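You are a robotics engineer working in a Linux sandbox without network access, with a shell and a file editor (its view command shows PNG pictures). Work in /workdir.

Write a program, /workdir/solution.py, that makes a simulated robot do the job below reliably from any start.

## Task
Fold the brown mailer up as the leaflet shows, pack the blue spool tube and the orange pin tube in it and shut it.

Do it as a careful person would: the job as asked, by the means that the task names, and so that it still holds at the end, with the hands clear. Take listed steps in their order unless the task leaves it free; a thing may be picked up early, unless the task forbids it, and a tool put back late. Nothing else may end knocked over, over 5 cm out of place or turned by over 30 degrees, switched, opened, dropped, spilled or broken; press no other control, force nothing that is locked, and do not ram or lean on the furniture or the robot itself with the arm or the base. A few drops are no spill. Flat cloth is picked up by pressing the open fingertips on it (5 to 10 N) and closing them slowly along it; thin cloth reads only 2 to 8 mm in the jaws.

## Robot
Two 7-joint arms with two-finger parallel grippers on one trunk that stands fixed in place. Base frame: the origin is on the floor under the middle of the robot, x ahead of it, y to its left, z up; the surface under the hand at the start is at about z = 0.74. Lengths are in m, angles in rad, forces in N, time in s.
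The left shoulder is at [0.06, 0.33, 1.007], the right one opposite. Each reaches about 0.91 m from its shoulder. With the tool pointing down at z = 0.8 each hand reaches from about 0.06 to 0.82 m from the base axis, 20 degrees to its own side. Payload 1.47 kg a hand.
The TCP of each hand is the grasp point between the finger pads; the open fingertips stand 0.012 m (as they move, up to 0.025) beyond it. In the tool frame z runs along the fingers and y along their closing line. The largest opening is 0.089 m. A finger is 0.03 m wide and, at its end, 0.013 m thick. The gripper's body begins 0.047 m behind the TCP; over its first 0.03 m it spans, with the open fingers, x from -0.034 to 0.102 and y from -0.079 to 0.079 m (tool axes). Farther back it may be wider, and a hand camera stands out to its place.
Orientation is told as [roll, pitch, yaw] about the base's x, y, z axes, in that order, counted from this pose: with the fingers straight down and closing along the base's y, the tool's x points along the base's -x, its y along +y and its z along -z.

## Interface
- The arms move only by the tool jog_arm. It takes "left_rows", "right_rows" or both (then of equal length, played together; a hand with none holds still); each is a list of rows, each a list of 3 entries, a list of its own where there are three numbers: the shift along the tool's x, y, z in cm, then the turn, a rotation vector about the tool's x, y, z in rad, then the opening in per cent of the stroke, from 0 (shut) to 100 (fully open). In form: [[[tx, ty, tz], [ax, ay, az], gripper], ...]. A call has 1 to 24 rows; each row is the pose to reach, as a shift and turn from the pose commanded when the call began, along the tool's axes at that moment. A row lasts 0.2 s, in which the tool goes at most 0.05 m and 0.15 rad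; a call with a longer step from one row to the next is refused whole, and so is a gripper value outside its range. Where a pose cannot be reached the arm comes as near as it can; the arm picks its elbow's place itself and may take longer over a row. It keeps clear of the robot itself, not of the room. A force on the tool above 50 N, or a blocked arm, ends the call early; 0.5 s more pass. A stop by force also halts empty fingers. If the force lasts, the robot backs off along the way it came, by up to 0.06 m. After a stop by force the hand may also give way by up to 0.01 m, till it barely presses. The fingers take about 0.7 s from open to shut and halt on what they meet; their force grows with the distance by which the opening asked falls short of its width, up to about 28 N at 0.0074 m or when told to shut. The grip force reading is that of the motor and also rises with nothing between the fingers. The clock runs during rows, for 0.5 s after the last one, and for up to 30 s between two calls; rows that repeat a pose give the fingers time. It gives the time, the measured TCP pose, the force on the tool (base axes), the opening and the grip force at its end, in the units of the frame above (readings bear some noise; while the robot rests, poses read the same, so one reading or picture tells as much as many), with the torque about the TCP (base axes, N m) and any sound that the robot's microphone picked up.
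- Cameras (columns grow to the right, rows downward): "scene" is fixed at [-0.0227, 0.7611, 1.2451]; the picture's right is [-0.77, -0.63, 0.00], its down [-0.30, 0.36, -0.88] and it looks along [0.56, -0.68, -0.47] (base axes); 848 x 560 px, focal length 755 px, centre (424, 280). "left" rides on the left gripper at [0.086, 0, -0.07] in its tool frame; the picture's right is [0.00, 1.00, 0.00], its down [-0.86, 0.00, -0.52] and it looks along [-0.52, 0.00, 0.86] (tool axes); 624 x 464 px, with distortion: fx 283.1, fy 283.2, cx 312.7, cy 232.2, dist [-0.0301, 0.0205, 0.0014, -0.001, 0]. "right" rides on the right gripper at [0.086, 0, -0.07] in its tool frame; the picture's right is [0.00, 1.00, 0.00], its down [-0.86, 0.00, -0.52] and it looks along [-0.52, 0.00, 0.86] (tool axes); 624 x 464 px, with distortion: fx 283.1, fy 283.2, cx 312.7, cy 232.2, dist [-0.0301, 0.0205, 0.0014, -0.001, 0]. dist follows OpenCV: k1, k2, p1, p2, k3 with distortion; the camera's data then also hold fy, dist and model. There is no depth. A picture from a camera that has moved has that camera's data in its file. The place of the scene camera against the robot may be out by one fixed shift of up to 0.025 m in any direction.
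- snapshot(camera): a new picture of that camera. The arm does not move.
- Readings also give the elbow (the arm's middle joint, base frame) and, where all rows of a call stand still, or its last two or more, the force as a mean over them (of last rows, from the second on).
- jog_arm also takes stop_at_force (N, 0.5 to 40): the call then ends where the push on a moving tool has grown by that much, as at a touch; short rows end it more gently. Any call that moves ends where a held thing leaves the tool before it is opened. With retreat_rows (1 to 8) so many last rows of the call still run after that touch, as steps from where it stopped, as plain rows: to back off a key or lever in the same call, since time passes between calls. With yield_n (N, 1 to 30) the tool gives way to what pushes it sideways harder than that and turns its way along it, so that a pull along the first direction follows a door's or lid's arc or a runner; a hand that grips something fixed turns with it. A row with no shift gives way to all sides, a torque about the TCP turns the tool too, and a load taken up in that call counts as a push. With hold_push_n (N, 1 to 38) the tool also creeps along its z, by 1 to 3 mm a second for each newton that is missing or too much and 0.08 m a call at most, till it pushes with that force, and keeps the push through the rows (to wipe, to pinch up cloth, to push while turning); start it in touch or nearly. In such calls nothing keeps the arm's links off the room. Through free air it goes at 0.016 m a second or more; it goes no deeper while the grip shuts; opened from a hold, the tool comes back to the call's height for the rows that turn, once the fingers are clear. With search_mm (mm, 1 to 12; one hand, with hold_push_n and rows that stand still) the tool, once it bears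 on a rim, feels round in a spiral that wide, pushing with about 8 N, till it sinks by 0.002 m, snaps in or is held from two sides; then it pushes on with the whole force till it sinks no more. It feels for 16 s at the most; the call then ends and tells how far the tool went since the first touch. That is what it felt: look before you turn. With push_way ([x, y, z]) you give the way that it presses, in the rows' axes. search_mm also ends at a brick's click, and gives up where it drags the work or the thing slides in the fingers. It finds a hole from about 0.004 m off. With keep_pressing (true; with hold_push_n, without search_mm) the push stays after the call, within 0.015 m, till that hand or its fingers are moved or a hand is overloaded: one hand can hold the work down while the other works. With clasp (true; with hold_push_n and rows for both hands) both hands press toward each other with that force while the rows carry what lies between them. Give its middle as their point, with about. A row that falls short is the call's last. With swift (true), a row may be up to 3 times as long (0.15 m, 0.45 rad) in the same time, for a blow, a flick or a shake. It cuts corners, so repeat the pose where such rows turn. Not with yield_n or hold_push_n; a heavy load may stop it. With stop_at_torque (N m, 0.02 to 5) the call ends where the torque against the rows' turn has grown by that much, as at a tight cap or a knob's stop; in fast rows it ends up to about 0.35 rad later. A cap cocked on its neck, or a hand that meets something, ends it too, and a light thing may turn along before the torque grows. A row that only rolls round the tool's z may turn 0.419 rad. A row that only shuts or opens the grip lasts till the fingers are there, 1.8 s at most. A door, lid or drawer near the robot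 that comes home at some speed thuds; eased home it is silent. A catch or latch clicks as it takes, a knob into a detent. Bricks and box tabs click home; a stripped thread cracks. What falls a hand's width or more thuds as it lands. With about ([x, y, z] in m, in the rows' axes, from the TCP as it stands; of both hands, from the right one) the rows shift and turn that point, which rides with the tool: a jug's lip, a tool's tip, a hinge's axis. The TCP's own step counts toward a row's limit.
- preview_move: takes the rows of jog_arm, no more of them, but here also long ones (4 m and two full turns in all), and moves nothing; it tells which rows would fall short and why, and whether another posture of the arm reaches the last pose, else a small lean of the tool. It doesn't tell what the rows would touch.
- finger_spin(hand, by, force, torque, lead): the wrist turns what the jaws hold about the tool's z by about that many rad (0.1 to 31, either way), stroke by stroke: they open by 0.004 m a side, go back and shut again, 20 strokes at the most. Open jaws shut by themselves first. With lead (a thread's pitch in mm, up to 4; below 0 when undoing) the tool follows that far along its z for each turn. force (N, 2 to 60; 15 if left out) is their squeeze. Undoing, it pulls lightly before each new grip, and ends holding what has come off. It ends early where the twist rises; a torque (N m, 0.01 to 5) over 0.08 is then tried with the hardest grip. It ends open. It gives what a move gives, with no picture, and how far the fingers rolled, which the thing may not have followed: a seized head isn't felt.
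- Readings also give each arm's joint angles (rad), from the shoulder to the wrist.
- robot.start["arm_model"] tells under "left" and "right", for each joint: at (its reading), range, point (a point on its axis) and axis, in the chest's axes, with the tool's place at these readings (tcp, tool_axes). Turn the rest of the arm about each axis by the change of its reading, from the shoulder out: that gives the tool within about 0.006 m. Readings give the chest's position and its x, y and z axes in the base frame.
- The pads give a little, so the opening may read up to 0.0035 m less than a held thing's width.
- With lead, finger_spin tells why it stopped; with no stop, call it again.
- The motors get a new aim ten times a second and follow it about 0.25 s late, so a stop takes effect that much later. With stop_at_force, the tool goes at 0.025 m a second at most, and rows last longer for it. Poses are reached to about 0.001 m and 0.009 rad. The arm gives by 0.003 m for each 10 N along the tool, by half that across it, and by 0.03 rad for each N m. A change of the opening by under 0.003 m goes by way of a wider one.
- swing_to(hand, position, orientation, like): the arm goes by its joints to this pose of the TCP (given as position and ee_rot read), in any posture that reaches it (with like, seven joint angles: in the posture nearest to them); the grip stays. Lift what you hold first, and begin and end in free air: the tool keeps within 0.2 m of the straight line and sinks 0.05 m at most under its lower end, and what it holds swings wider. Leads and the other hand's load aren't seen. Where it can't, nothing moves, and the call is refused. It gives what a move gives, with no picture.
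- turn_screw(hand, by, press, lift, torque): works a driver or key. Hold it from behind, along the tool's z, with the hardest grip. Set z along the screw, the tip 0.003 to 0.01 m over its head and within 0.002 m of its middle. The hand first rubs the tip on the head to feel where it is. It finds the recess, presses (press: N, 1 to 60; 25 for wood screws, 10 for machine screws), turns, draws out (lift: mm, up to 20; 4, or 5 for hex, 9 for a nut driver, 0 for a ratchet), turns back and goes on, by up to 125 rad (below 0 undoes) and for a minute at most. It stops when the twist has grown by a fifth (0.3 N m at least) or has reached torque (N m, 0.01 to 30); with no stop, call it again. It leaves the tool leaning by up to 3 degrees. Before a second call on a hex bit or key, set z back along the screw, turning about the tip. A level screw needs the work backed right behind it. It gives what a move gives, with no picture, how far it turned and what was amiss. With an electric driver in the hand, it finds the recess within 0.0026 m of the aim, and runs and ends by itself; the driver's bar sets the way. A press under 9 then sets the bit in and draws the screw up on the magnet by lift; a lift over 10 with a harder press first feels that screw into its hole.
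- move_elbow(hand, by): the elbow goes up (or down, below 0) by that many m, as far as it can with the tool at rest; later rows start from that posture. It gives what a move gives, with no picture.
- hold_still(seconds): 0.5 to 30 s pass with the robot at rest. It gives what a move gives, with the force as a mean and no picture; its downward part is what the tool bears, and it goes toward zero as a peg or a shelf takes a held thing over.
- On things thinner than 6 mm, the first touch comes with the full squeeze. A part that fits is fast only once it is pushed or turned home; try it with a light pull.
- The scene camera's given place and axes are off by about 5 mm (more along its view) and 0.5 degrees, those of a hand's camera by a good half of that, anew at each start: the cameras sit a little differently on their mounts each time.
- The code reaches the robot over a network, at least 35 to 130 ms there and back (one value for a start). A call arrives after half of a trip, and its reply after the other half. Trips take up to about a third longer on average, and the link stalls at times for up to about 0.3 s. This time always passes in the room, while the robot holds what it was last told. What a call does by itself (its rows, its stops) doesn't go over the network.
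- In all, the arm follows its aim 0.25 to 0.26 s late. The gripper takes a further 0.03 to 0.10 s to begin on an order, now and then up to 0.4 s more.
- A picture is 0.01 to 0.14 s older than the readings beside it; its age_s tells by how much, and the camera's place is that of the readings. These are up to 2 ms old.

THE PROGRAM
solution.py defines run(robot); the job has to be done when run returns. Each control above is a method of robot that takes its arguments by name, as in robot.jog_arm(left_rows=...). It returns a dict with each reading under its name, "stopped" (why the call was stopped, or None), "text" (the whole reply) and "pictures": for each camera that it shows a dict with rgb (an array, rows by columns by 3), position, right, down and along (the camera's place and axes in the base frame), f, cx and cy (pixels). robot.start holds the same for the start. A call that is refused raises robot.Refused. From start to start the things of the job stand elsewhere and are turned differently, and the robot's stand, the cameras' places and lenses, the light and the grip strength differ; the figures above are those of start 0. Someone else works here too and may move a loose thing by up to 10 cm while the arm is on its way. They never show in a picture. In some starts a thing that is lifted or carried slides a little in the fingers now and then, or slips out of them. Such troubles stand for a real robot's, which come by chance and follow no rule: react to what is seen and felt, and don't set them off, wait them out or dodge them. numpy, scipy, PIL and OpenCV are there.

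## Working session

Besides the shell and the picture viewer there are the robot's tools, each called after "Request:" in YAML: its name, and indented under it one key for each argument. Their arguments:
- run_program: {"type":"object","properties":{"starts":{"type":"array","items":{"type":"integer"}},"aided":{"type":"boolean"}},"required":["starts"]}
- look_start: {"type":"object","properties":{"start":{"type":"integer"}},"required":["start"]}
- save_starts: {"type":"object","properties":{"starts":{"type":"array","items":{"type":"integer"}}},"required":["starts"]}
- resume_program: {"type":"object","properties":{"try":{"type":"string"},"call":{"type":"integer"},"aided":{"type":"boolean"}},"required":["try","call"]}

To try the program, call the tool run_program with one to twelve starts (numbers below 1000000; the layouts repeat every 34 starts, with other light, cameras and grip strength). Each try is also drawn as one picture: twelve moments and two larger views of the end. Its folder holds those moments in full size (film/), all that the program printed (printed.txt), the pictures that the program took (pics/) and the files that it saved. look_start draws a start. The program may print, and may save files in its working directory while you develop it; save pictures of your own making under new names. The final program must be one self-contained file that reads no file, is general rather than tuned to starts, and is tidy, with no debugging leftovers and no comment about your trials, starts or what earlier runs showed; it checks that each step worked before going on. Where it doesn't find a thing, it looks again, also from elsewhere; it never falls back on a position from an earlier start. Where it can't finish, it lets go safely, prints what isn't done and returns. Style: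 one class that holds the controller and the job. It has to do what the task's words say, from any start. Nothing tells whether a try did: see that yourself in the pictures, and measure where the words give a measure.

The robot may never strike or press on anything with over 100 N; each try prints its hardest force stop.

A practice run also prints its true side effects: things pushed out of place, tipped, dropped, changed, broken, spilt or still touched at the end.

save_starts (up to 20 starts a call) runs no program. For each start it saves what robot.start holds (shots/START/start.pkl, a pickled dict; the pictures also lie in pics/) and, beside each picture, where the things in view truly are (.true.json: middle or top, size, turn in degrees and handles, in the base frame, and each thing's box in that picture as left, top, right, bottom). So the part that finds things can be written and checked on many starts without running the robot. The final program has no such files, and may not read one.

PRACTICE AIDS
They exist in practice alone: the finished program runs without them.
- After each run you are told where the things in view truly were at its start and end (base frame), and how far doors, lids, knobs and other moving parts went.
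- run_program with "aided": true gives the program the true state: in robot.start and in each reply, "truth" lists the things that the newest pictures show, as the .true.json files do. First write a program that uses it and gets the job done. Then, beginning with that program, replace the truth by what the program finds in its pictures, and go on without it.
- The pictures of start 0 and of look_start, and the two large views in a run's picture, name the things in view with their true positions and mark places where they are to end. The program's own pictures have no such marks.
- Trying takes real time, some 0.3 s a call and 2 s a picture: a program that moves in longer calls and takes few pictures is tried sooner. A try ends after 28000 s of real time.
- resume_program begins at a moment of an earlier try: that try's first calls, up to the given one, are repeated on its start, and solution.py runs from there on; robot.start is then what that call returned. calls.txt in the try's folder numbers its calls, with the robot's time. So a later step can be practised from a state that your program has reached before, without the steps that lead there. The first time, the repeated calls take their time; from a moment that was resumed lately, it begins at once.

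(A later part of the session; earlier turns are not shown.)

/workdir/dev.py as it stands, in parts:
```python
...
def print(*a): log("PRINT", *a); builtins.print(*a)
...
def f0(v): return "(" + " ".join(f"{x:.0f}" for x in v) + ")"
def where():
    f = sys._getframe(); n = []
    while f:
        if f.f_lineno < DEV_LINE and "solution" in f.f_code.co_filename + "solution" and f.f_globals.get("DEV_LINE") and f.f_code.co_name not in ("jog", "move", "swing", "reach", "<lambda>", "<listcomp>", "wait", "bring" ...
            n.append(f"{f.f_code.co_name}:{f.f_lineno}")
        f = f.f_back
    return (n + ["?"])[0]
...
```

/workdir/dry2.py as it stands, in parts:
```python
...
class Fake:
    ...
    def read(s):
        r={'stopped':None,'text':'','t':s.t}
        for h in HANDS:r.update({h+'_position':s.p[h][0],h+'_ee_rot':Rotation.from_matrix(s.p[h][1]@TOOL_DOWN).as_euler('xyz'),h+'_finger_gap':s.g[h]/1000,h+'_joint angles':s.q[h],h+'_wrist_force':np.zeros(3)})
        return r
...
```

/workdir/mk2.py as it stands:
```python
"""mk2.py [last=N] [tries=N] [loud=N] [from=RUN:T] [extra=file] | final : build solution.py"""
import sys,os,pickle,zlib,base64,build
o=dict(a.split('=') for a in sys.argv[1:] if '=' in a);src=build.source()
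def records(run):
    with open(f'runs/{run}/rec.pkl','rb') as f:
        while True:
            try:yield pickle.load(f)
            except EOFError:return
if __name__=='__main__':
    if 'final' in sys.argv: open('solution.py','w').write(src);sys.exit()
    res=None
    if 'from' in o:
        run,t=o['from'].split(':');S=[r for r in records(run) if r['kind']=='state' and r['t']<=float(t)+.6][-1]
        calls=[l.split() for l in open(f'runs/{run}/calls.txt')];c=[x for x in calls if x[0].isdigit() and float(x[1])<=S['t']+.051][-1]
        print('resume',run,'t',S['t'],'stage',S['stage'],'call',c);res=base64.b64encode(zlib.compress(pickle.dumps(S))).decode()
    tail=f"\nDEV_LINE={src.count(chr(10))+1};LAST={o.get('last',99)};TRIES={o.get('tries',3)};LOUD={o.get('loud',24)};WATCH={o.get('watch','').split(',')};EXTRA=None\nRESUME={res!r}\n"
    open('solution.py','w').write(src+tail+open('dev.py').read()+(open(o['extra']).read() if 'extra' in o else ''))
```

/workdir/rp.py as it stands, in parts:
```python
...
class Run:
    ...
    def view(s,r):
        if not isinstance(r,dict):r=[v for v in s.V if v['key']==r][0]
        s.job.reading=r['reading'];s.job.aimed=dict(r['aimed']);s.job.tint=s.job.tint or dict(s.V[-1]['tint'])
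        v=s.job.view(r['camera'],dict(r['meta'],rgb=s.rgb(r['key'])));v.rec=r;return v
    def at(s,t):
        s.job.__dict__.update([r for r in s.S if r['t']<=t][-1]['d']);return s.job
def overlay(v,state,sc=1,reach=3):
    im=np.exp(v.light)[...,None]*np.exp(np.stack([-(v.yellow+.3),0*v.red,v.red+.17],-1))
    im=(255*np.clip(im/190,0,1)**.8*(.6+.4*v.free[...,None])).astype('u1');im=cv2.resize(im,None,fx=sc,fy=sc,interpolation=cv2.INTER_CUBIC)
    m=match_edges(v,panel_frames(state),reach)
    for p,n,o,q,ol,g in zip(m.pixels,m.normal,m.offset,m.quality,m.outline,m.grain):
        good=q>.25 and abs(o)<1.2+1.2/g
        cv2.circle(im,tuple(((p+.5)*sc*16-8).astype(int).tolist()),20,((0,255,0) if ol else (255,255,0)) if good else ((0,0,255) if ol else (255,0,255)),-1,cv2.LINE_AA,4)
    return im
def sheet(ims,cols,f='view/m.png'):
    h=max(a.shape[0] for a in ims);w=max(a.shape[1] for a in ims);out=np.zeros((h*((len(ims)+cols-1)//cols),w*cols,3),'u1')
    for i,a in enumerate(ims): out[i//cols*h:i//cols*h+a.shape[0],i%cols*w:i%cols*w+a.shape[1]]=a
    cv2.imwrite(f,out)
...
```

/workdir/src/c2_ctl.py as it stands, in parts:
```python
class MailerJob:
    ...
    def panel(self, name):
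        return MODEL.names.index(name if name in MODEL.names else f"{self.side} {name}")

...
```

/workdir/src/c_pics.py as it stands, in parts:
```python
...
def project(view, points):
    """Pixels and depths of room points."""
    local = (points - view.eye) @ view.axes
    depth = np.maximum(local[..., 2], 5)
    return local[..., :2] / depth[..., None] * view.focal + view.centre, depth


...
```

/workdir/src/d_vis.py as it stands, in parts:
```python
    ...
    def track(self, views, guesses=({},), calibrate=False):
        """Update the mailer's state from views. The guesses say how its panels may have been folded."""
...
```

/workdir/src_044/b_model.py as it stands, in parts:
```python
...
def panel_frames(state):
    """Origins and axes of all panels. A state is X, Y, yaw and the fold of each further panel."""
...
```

```bash
cd /workdir; cat > t19.py <<'EOF'
"""t19.py run:side:panel:firstguess[:k] ... : overlays at the true state and at the fitted one"""
exec(open('rp.py').read())
ims=[]
for a in sys.argv[1:]:
    run,side,name,g,*k=a.split(':');R=Run(run)
    T=[T for T in R.T if T['side'][0]==side and T['guesses'][0].get(name)==int(g)][int(k[0]) if k else 0]
    j=R.at(T['t']-.5);j.mounts=T['mounts'];j.side=T['side'];views=[R.view(k) for k in T['keys']];j.state=T['state'].copy();p=j.panel(name)+2
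    sc=[];f0=j.fit;j.fit=lambda *a,**k:(sc.append(f0(*a,**k)),sc[-1])[1]
    j.track(views,T['guesses']);print(a,T['t'],'true',T['true'][p],[(round(f.state[p]),round(f.score,1)) for f in sc])
    tr=np.where(np.isnan(T['true']),j.state,T['true']);tr[:3]=j.state[:3];c=panel_frames(tr);c=c[0][p-2]+c[1][p-2][:,1]*25
    for v,st in [(views[0],tr),(views[0],j.state),(views[-1],tr)]:
        s=4 if v.camera=='scene' else 2;im=overlay(v,st,s);u=(project(v,c)[0]*s).astype(int).clip(190,None);ims.append(im[u[1]-170:u[1]+170,u[0]-190:u[0]+190])
sheet(ims,3)
EOF
python3 t19.py "047_start9:r:front ear:85" "047_start1:r:front ear:85" "047_start7:r:back ear:85" "047_start2:r:back ear:58"
```

```text
047_start9:r:front ear:85 437.3 true 89.7 [(78, np.float64(99.5)), (13, np.float64(86.5)), (22, np.float64(88.8)), (47, np.float64(102.0)), (76, np.float64(100.5)), (78, np.float64(99.5)), (80, np.float64(100.5)), (115, np.float64(96.5))]
047_start1:r:front ear:85 434.6 true 91.0 [(80, np.float64(118.0)), (18, np.float64(108.8)), (31, np.float64(109.5)), (41, np.float64(117.0)), (69, np.float64(118.0)), (79, np.float64(118.0)), (81, np.float64(117.0)), (118, np.float64(116.0))]
047_start7:r:back ear:85 400.3 true 94.6 [(81, np.float64(99.5)), (14, np.float64(94.2)), (24, np.float64(95.0)), (49, np.float64(97.5)), (75, np.float64(100.5)), (80, np.float64(99.5)), (81, np.float64(99.5)), (91, np.float64(101.5))]
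047_start2:r:back ear:58 404.4 true 66.5 [(58, np.float64(134.0)), (7, np.float64(126.2)), (22, np.float64(129.0)), (55, np.float64(134.0)), (58, np.float64(135.0)), (58, np.float64(136.0)), (88, np.float64(126.8)), (122, np.float64(130.5))]
```

View /workdir/view/m.png

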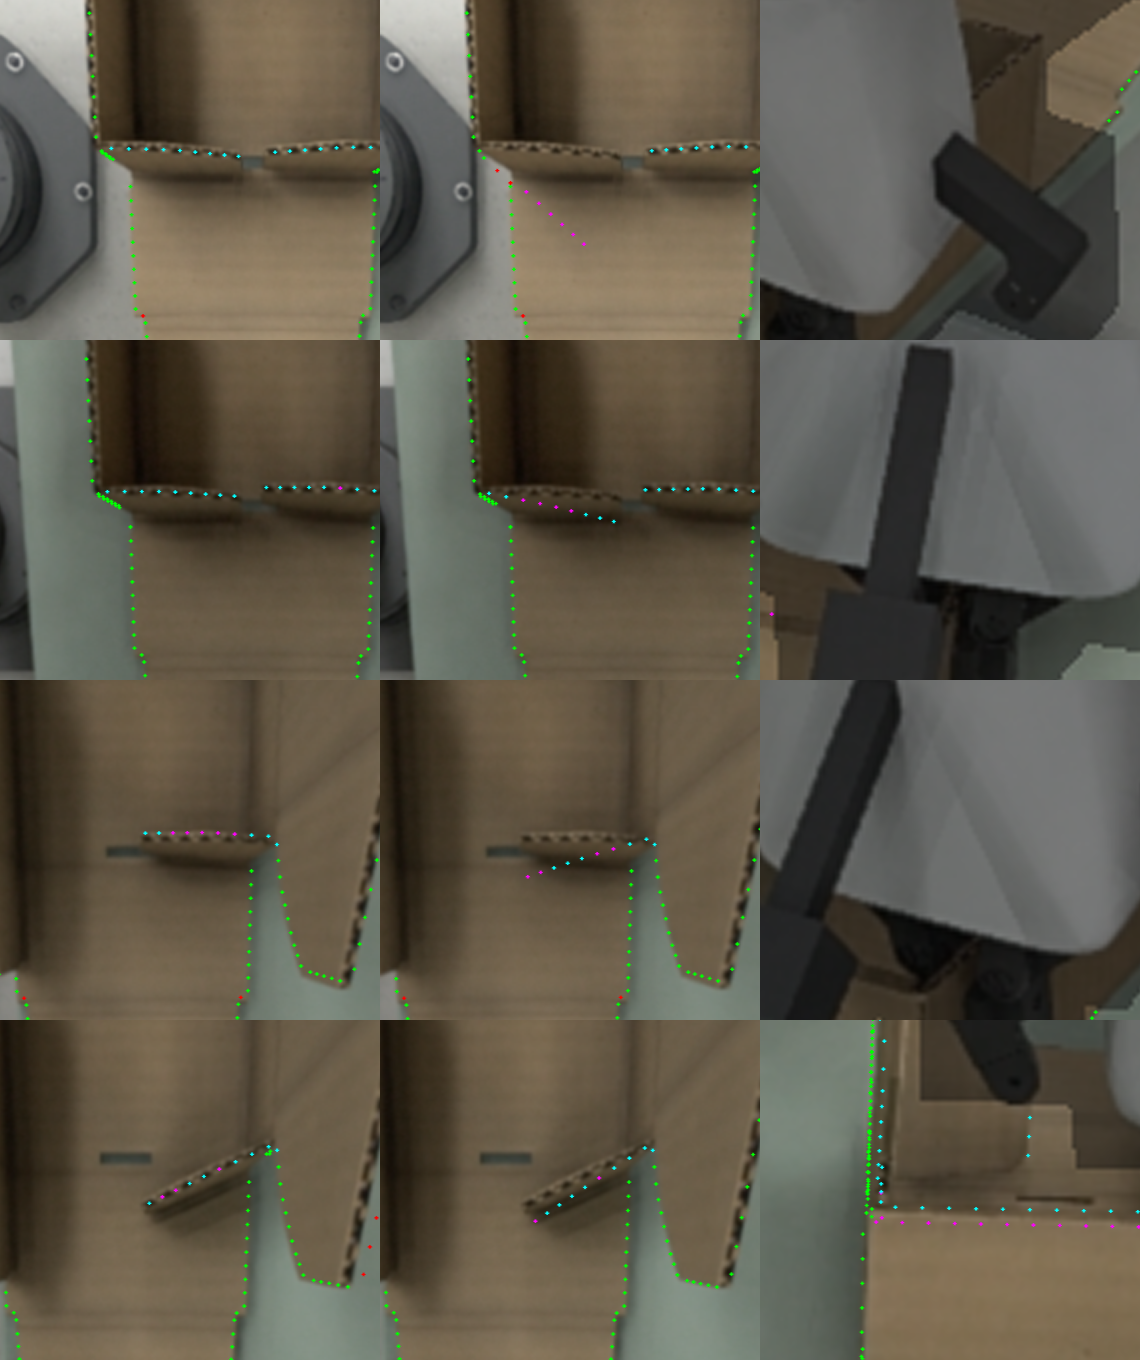

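```bash
cd /workdir; ls; wc -l src/*
```

```text
__pycache__
avg.npy
build.py
calls.py
core0.py
core1.py
dev.py
dry.py
dry2.py
e1.py
e2.py
e3.py
e4.py
e5.py
e6.py
e7.py
e8.py
e9.py
ed.py
f.sed
flatfit.pkl
geo.py
j.py
kin.py
lg.sh
mk.py
mk2.py
mont.py
opt.py
pics
rect.py
rp.py
runs
shots
sl.sh
solution.py
src
src_044
start0
steps.py
steps_v1.py
t1.py
t10.py
t11.py
t12.py
t13.py
t14.py
t15.py
t16.py
t17.py
t18.py
t19.py
t2.py
t3.py
t4.py
t5.py
t6.py
t7.py
t8.py
t9.py
tr.py
view
vt.py
x1.py
x2.py
  236 src/a_head.py
   85 src/b_model.py
  178 src/c2_ctl.py
  193 src/c_pics.py
  139 src/d_vis.py
  283 src/e_lay.py
  419 src/f_fold.py
 1533 total
```

```bash
cd /workdir; cat src/a_head* src/b_model*
```

```text
"""Fold a roll-end mailer from its flat blank, pack two tubes in it and shut it.

Lengths are in mm and angles in degrees. The room frame has X to the robot's right, Y ahead
and Z up from the table top. The mailer frame lies in the middle of the mailer's floor, with
y toward the lid. A hand pose is the vector (tip x, y, z, lean x, lean y, spin, gap): the place
of the finger tips, how the hand leans from upright, the bearing of its camera and its opening.
"""
import re
from types import SimpleNamespace

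import cv2
import numpy as np
from scipy.linalg import block_diag
from scipy.optimize import least_squares
from scipy.spatial import ConvexHull
from scipy.spatial.transform import Rotation

HANDS = ("left", "right")
CAMERAS = HANDS + ("scene",)
TO_ROOM = np.array([[0.0, -1, 0], [1, 0, 0], [0, 0, 1]])
TOOL_DOWN = np.diag([-1.0, 1, -1])
TABLE = np.array([0, 0, 0.74])
UP = np.array([0.0, 0, 1])
OPEN = 88.8
FINGER = 14.2
HALF = 1.5
LID_HINGE = np.array([26, 51.5, 60.6])
MOUNT_SLACK = np.array([[3, 3, 3, 0.3, 0.3, 0.3]] * 2 + [[12, 12, 12, 0.5, 0.5, 0.5]])
CELL = 5
GRID = np.stack(np.meshgrid(np.arange(-850, 850, CELL), np.arange(200, 1050, CELL), [0.0]), -1)[:, :, 0]
TABLE_TINT = (-0.29, -0.19)

TUBE_WIDTH = 26
BLUE = SimpleNamespace(name="blue spool tube", length=110, hand="left", hue=-1, least=1.05)
ORANGE = SimpleNamespace(name="orange pin tube", length=82, hand="right", hue=1, least=0.45)

SHOULDERS = {"left": np.array([0.06, 0.33, 1.007]), "right": np.array([0.06, -0.33, 1.007])}
LINKS = np.array([[0, 0, 0], [0, 0, 0], [0, 0, 0.293], [0.0525, 0, 0], [-0.0775, 0, 0.3425],
                  [0, 0, 0], [-0.076, 0, 0.097]])
FLANGE = 0.1498
JOINT_LOW = np.array([-3.054, -2.024, -3.054, -0.052, -3.054, -1.658, -3.054])
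JOINT_HIGH = np.array([3.054, 2.059, 3.054, 3.159, 3.054, 3.106, 3.054])


class Setback(Exception):
    """A step went wrong and may be tried again."""


class Unfinished(Exception):
    """The job cannot go on."""


def vec(*values):
    return np.array(values, float)


def sin(angle):
    return np.sin(np.radians(angle))


def cos(angle):
    return np.cos(np.radians(angle))


def bearing(v):
    return np.degrees(np.arctan2(v[1], v[0]))


def wrap(angle, period=360):
    return (angle + period / 2) % period - period / 2


def turn_x(angle):
    c, s = cos(angle), sin(angle)
    return np.array([[1, 0, 0], [0, c, -s], [0, s, c]])


def turn_y(angle):
    c, s = cos(angle), sin(angle)
    return np.array([[c, 0, s], [0, 1, 0], [-s, 0, c]])


def turn_z(angle):
    c, s = cos(angle), sin(angle)
    return np.array([[c, -s, 0], [s, c, 0], [0, 0, 1]])


def turn(rotation_vector):
    return Rotation.from_rotvec(rotation_vector, degrees=True).as_matrix()


def to_room(point):
    return TO_ROOM @ (np.asarray(point) - TABLE) * 1000


def corners(xs, ys, zs):
    return np.array([(x, y, z) for x in xs for y in ys for z in zs], float)


# Hand poses

def tip_length(gap):
    """How far the finger tips stand beyond the TCP at this opening."""
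    return 55 * np.sqrt(1 - ((gap / 2 - 8.94) / 55) ** 2) - 30.04


def tool_axes(lean, spin):
    return turn((-lean[1], lean[0], 0)) @ turn_z(spin - 180) @ TOOL_DOWN


def pose(point, lean=(0, 0), spin=0, gap=0, contact=(0, 0, 0)):
    """The pose that brings contact (in tool axes, from between the finger tips) to point."""
    return np.r_[vec(*point) - tool_axes(lean, spin) @ vec(*contact), lean, spin, gap]


def pose_from_axes(tip, axes, gap, near_spin):
    back = -axes[:, 2]
    off = max(np.hypot(back[0], back[1]), 1e-9)
    lean = back[:2] / off * bearing((back[2], off))
    spin = bearing(turn((lean[1], -lean[0], 0)) @ axes[:, 0])
    return np.r_[tip, lean, near_spin + wrap(spin - near_spin), gap]


def touching(point, normal, lean, spin):
    """The pose with the shut finger tips against the plane through point."""
    x, y, z = tool_axes(lean, spin).T @ normal
    depth = FINGER * abs(x) + max(7 * abs(y), 12.7 * abs(y) + 5 * z)
    return pose(vec(*point) + depth * normal, lean, spin)


def tcp(p):
    axes = tool_axes(p[3:5], p[5])
    return p[:3] - axes[:, 2] * tip_length(p[6]), axes


def moved(p, x=0, y=0, z=0):
    return p + vec(x, y, z, 0, 0, 0, 0)


def raised(p, z):
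    return moved(p, z=z)


def opened(p, gap):
    return np.r_[p[:6], gap]


def carried(p, origin, yaw):
    """The pose p of a frame that lies at origin and is turned by yaw."""
    axes = turn_z(yaw)
    return np.r_[np.r_[origin, 0] + axes @ p[:3], axes[:2, :2] @ p[3:5], p[5] + yaw, p[6]]


def mirrored(p):
    return vec(-p[0], p[1], p[2], -p[3], p[4], 180 - p[5], p[6])


def mirrored_in_y(p):
    return vec(p[0], -p[1], p[2], p[3], -p[4], 360 - p[5], p[6])


def hook(hinge, length, angle, depth, bite=0, x=35, lean=27):
    """The narrow side of the fingers under the end of a panel that points at the robot.

    The panel is hinged at y = hinge and stands at angle; the finger tips reach depth past its end.
    """
    axes = turn_x(-angle)
    end = vec(x, hinge, HALF) + axes @ vec(0, bite - length, -HALF)
    way = vec(0, -sin(lean), cos(lean)) if angle < 90 - lean else -axes[:, 1]
    return pose(end - depth * way, (0, -lean), 270, contact=(-FINGER, 0, 0))


def shoulder(hand):
    return to_room(SHOULDERS[hand])[:2]


def reaching_lean(hand, point):
    """Upright where the arm reaches so, else leaning toward its shoulder."""
    way = shoulder(hand) - point[:2]
    distance = np.linalg.norm(way)
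    return way / distance * np.clip((distance - 680) / 4.2, 0, 35)


def hand_shapes(p):
    """Convex hulls that cover a hand at pose p, as arrays of corners."""
    place, axes = tcp(p)
    half, tip = p[6] / 2, tip_length(p[6])
    shapes = [corners((-36, 36), (-54, 54), (-47, -150)), corners((-60, -30), (-24, 24), (-78, -127)),
              corners((36, 106), (-16, 16), (-72, -128))]
    for side in (vec(1, 1, 1), vec(1, -1, 1)):
        shapes.append(corners((-15, 15), (half, half + 13), (tip, tip - 38)) * side)
        shapes.append(np.r_[corners((-15, 15), (half + 2, half + 13), (tip - 14,)),
                            corners((-15, 15), (half + 2, half + 36), (tip - 62,)),
                            corners((-15, 15), (14, 50), (-60,))] * side)
        shapes.append(corners((-8, 8), (50, 88), (-47, -95)) * side)
    return [shape @ axes.T + place for shape in shapes]


def clearance(p, points):
    """How far the points stay from a hand at pose p; below zero where they are inside it."""
    hulls = (ConvexHull(shape).equations for shape in hand_shapes(p))
    return min((points @ planes[:, :3].T + planes[:, 3]).max(1).min() for planes in hulls)


# Arm kinematics, in the robot's own base frame (m, rad)

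def forward(hand, joints):
    """The TCP, the tool's axes, and a point on and the direction of each joint's axis."""
    sign = -1 if hand == "left" else 1
    place, axes, points, hinges = SHOULDERS[hand], np.eye(3), [], []
    for index, (link, angle) in enumerate(zip(LINKS, np.degrees(joints))):
        place = place + axes @ link
        points.append(place)
        hinges.append(axes[:, 1] if index % 2 else axes[:, 2] * sign)
        axes = axes @ (turn_y(angle) if index % 2 else turn_z(sign * angle))
    return place + axes[:, 2] * FLANGE, axes * vec(-1, -1, 1), np.array(points), np.array(hinges)


def posture(hand, p):
    """Joint angles with the elbow upright for a room pose, and by how many mm they miss it."""
    place, axes = tcp(p)
    place, axes = TO_ROOM.T @ place / 1000 + TABLE, TO_ROOM.T @ axes
    sign = 1 if hand == "left" else -1
    way = bearing(TO_ROOM @ (place - SHOULDERS[hand]))
    joints = vec(sign * np.radians(way - 90), 0, 0, 2, 0, 1, sign * np.radians(p[5] - way))
    for _ in range(60):
        tip, tool, points, hinges = forward(hand, joints)
        error = np.r_[place - tip, 0.3 * Rotation.from_matrix(axes @ tool.T).as_rotvec()]
        jacobian = np.r_[np.cross(hinges, tip - points).T, 0.3 * hinges.T]
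        inverse = jacobian.T @ np.linalg.inv(jacobian @ jacobian.T + 1e-5 * np.eye(6))
        step = inverse @ error - 0.3 * joints[2] * (np.eye(7) - inverse @ jacobian)[:, 2]
        joints = np.clip(joints + step / max(1, abs(step).max() / 0.3), JOINT_LOW, JOINT_HIGH)
        if abs(step).max() < 2e-4:
            break
    return joints, 1000 * np.linalg.norm(error)


# The mailer: panels of card, each hinged to its parent along its own x axis

def both_halves(*half):
    return list(half) + [(-x, y) for x, y in half[::-1]]


def mailer_panels():
    """name: (parent, middle of the hinge on the parent, bearing of the hinge, outline)."""
    ear = [(3.3, 0), (3.3, 46), (6, 47.9), (40.5, 47.9), (54.6, 23), (56.4, 0)]
    wing = [(1.5, 0), (3, 8.5), (13.5, 25), (32, 41.7), (45, 49.8), (75.5, 49.8), (93, 0)]
    panels = {
        "floor": (None, (0, 0), 0, both_halves((88.3, -51.5), (88.3, 51.5))),
        "front": ("floor", (0, -51.5), 180, both_halves((85, 0), (85, 58.4), (11, 58.4), (8, 52), (3, 48.4))),
        "back": ("floor", (0, 51.5), 0, both_halves((85, 0), (85, 59.1))),
        "lid": ("back", (0, 59.1), 0, both_halves((77, 0), (77, 99.4))),
        "flap": ("lid", (0, 99.4), 0, both_halves((71.8, 0), (71.6, 33), (66, 45.3), (55, 52.6))),
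    }
    for side, k in (("left", -1), ("right", 1)):
        for name, parent, x, outline in (("front ear", "front", -85 * k, ear),
                                         ("back ear", "back", 85 * k, ear), ("wing", "lid", 77 * k, wing)):
            sign = -np.sign(x)
            panels[f"{side} {name}"] = (parent, (x, 0), 90 * sign, [(a * sign, b) for a, b in outline])
        panels[f"{side} outer"] = ("floor", (88.3 * k, 0), -90 * k, both_halves((52.8, 0), (52.8, 59)))
        panels[f"{side} top"] = (f"{side} outer", (0, 59), 0, both_halves((48.6, 0), (48.6, 6.7)))
        panels[f"{side} inner"] = (f"{side} top", (0, 6.7), 0, both_halves((48.4, 0), (45.6, 57.6), (10, 57.6), (7, 60.2)))
    return panels


def mailer_model():
    """The panels as masks, with points along their edges and over their faces."""
    panels = mailer_panels()
    names = list(panels)
    masks = np.zeros((len(names), 400, 400), np.uint8)
    carries = np.eye(len(names), dtype=bool)
    edges, faces = [], []
    for index, (parent, _, _, outline) in enumerate(panels.values()):
        outline = np.array(outline, np.float32)
        if cv2.contourArea(outline, True) < 0:
            outline = outline[::-1]
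        cv2.fillPoly(masks[index], [np.round((outline + (100, 80)) * 32).astype(np.int32)], 1, shift=4)
        if parent:
            carries[index] |= carries[names.index(parent)]
        for a, b in zip(outline, np.roll(outline, -1, 0)):
            length = np.linalg.norm(b - a)
            count = round(length / 6)
            edges += [(index, *(a + (b - a) * (i + 0.5) / count), *((b - a) / length)) for i in range(count)]
        faces += [(index, x, y) for x in range(-77, 78, 22) for y in range(-35, 100, 22)
                  if cv2.pointPolygonTest(outline, (x, y), True) > 4]
    edges, faces = np.array(edges), np.array(faces)
    return SimpleNamespace(panels=panels, names=names, masks=masks, carries=carries,
                           edge_panel=edges[:, 0].astype(int), edge=edges[:, 1:3], edge_way=edges[:, 3:],
                           face_panel=faces[:, 0].astype(int), face=faces[:, 1:])


MODEL = mailer_model()


def panel_frames(state):
    """Origins and axes of all panels. A state is X, Y, yaw and the fold of each further panel."""
    origins, axes = [vec(state[0], state[1], HALF)], [turn_z(state[2])]
    for (parent, hinge, way, _), fold in zip(list(MODEL.panels.values())[1:], state[3:]):
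        index = MODEL.names.index(parent)
        origins.append(origins[index] + axes[index][:, :2] @ hinge)
        axes.append(axes[index] @ turn_z(way) @ turn_x(fold))
    return np.array(origins), np.array(axes)


def on_panels(frames, panel, points):
    return frames[0][panel] + np.einsum("nij,nj->ni", frames[1][panel][:, :, :2], points)


def first_card(frames, eye, points):
    """Where the rays from eye to points first meet card, as a share of their length."""
    origins, axes = frames
    start = np.einsum("pji,pj->pi", axes, eye - origins)[:, None]
    way = (points - eye) @ axes
    first = np.full(len(points), np.inf)
    for face in (-HALF, HALF):
        share = (face - start[..., 2]) / (way[..., 2] + 1e-9)
        cell = np.clip((start[..., :2] + share[..., None] * way[..., :2] + (100, 80)) * 2 + 0.5, 0, 399).astype(int)
        met = MODEL.masks[np.arange(len(axes))[:, None], cell[..., 1], cell[..., 0]] & (share > 0)
        first = np.minimum(first, np.where(met, share, np.inf).min(0))
    return first
```

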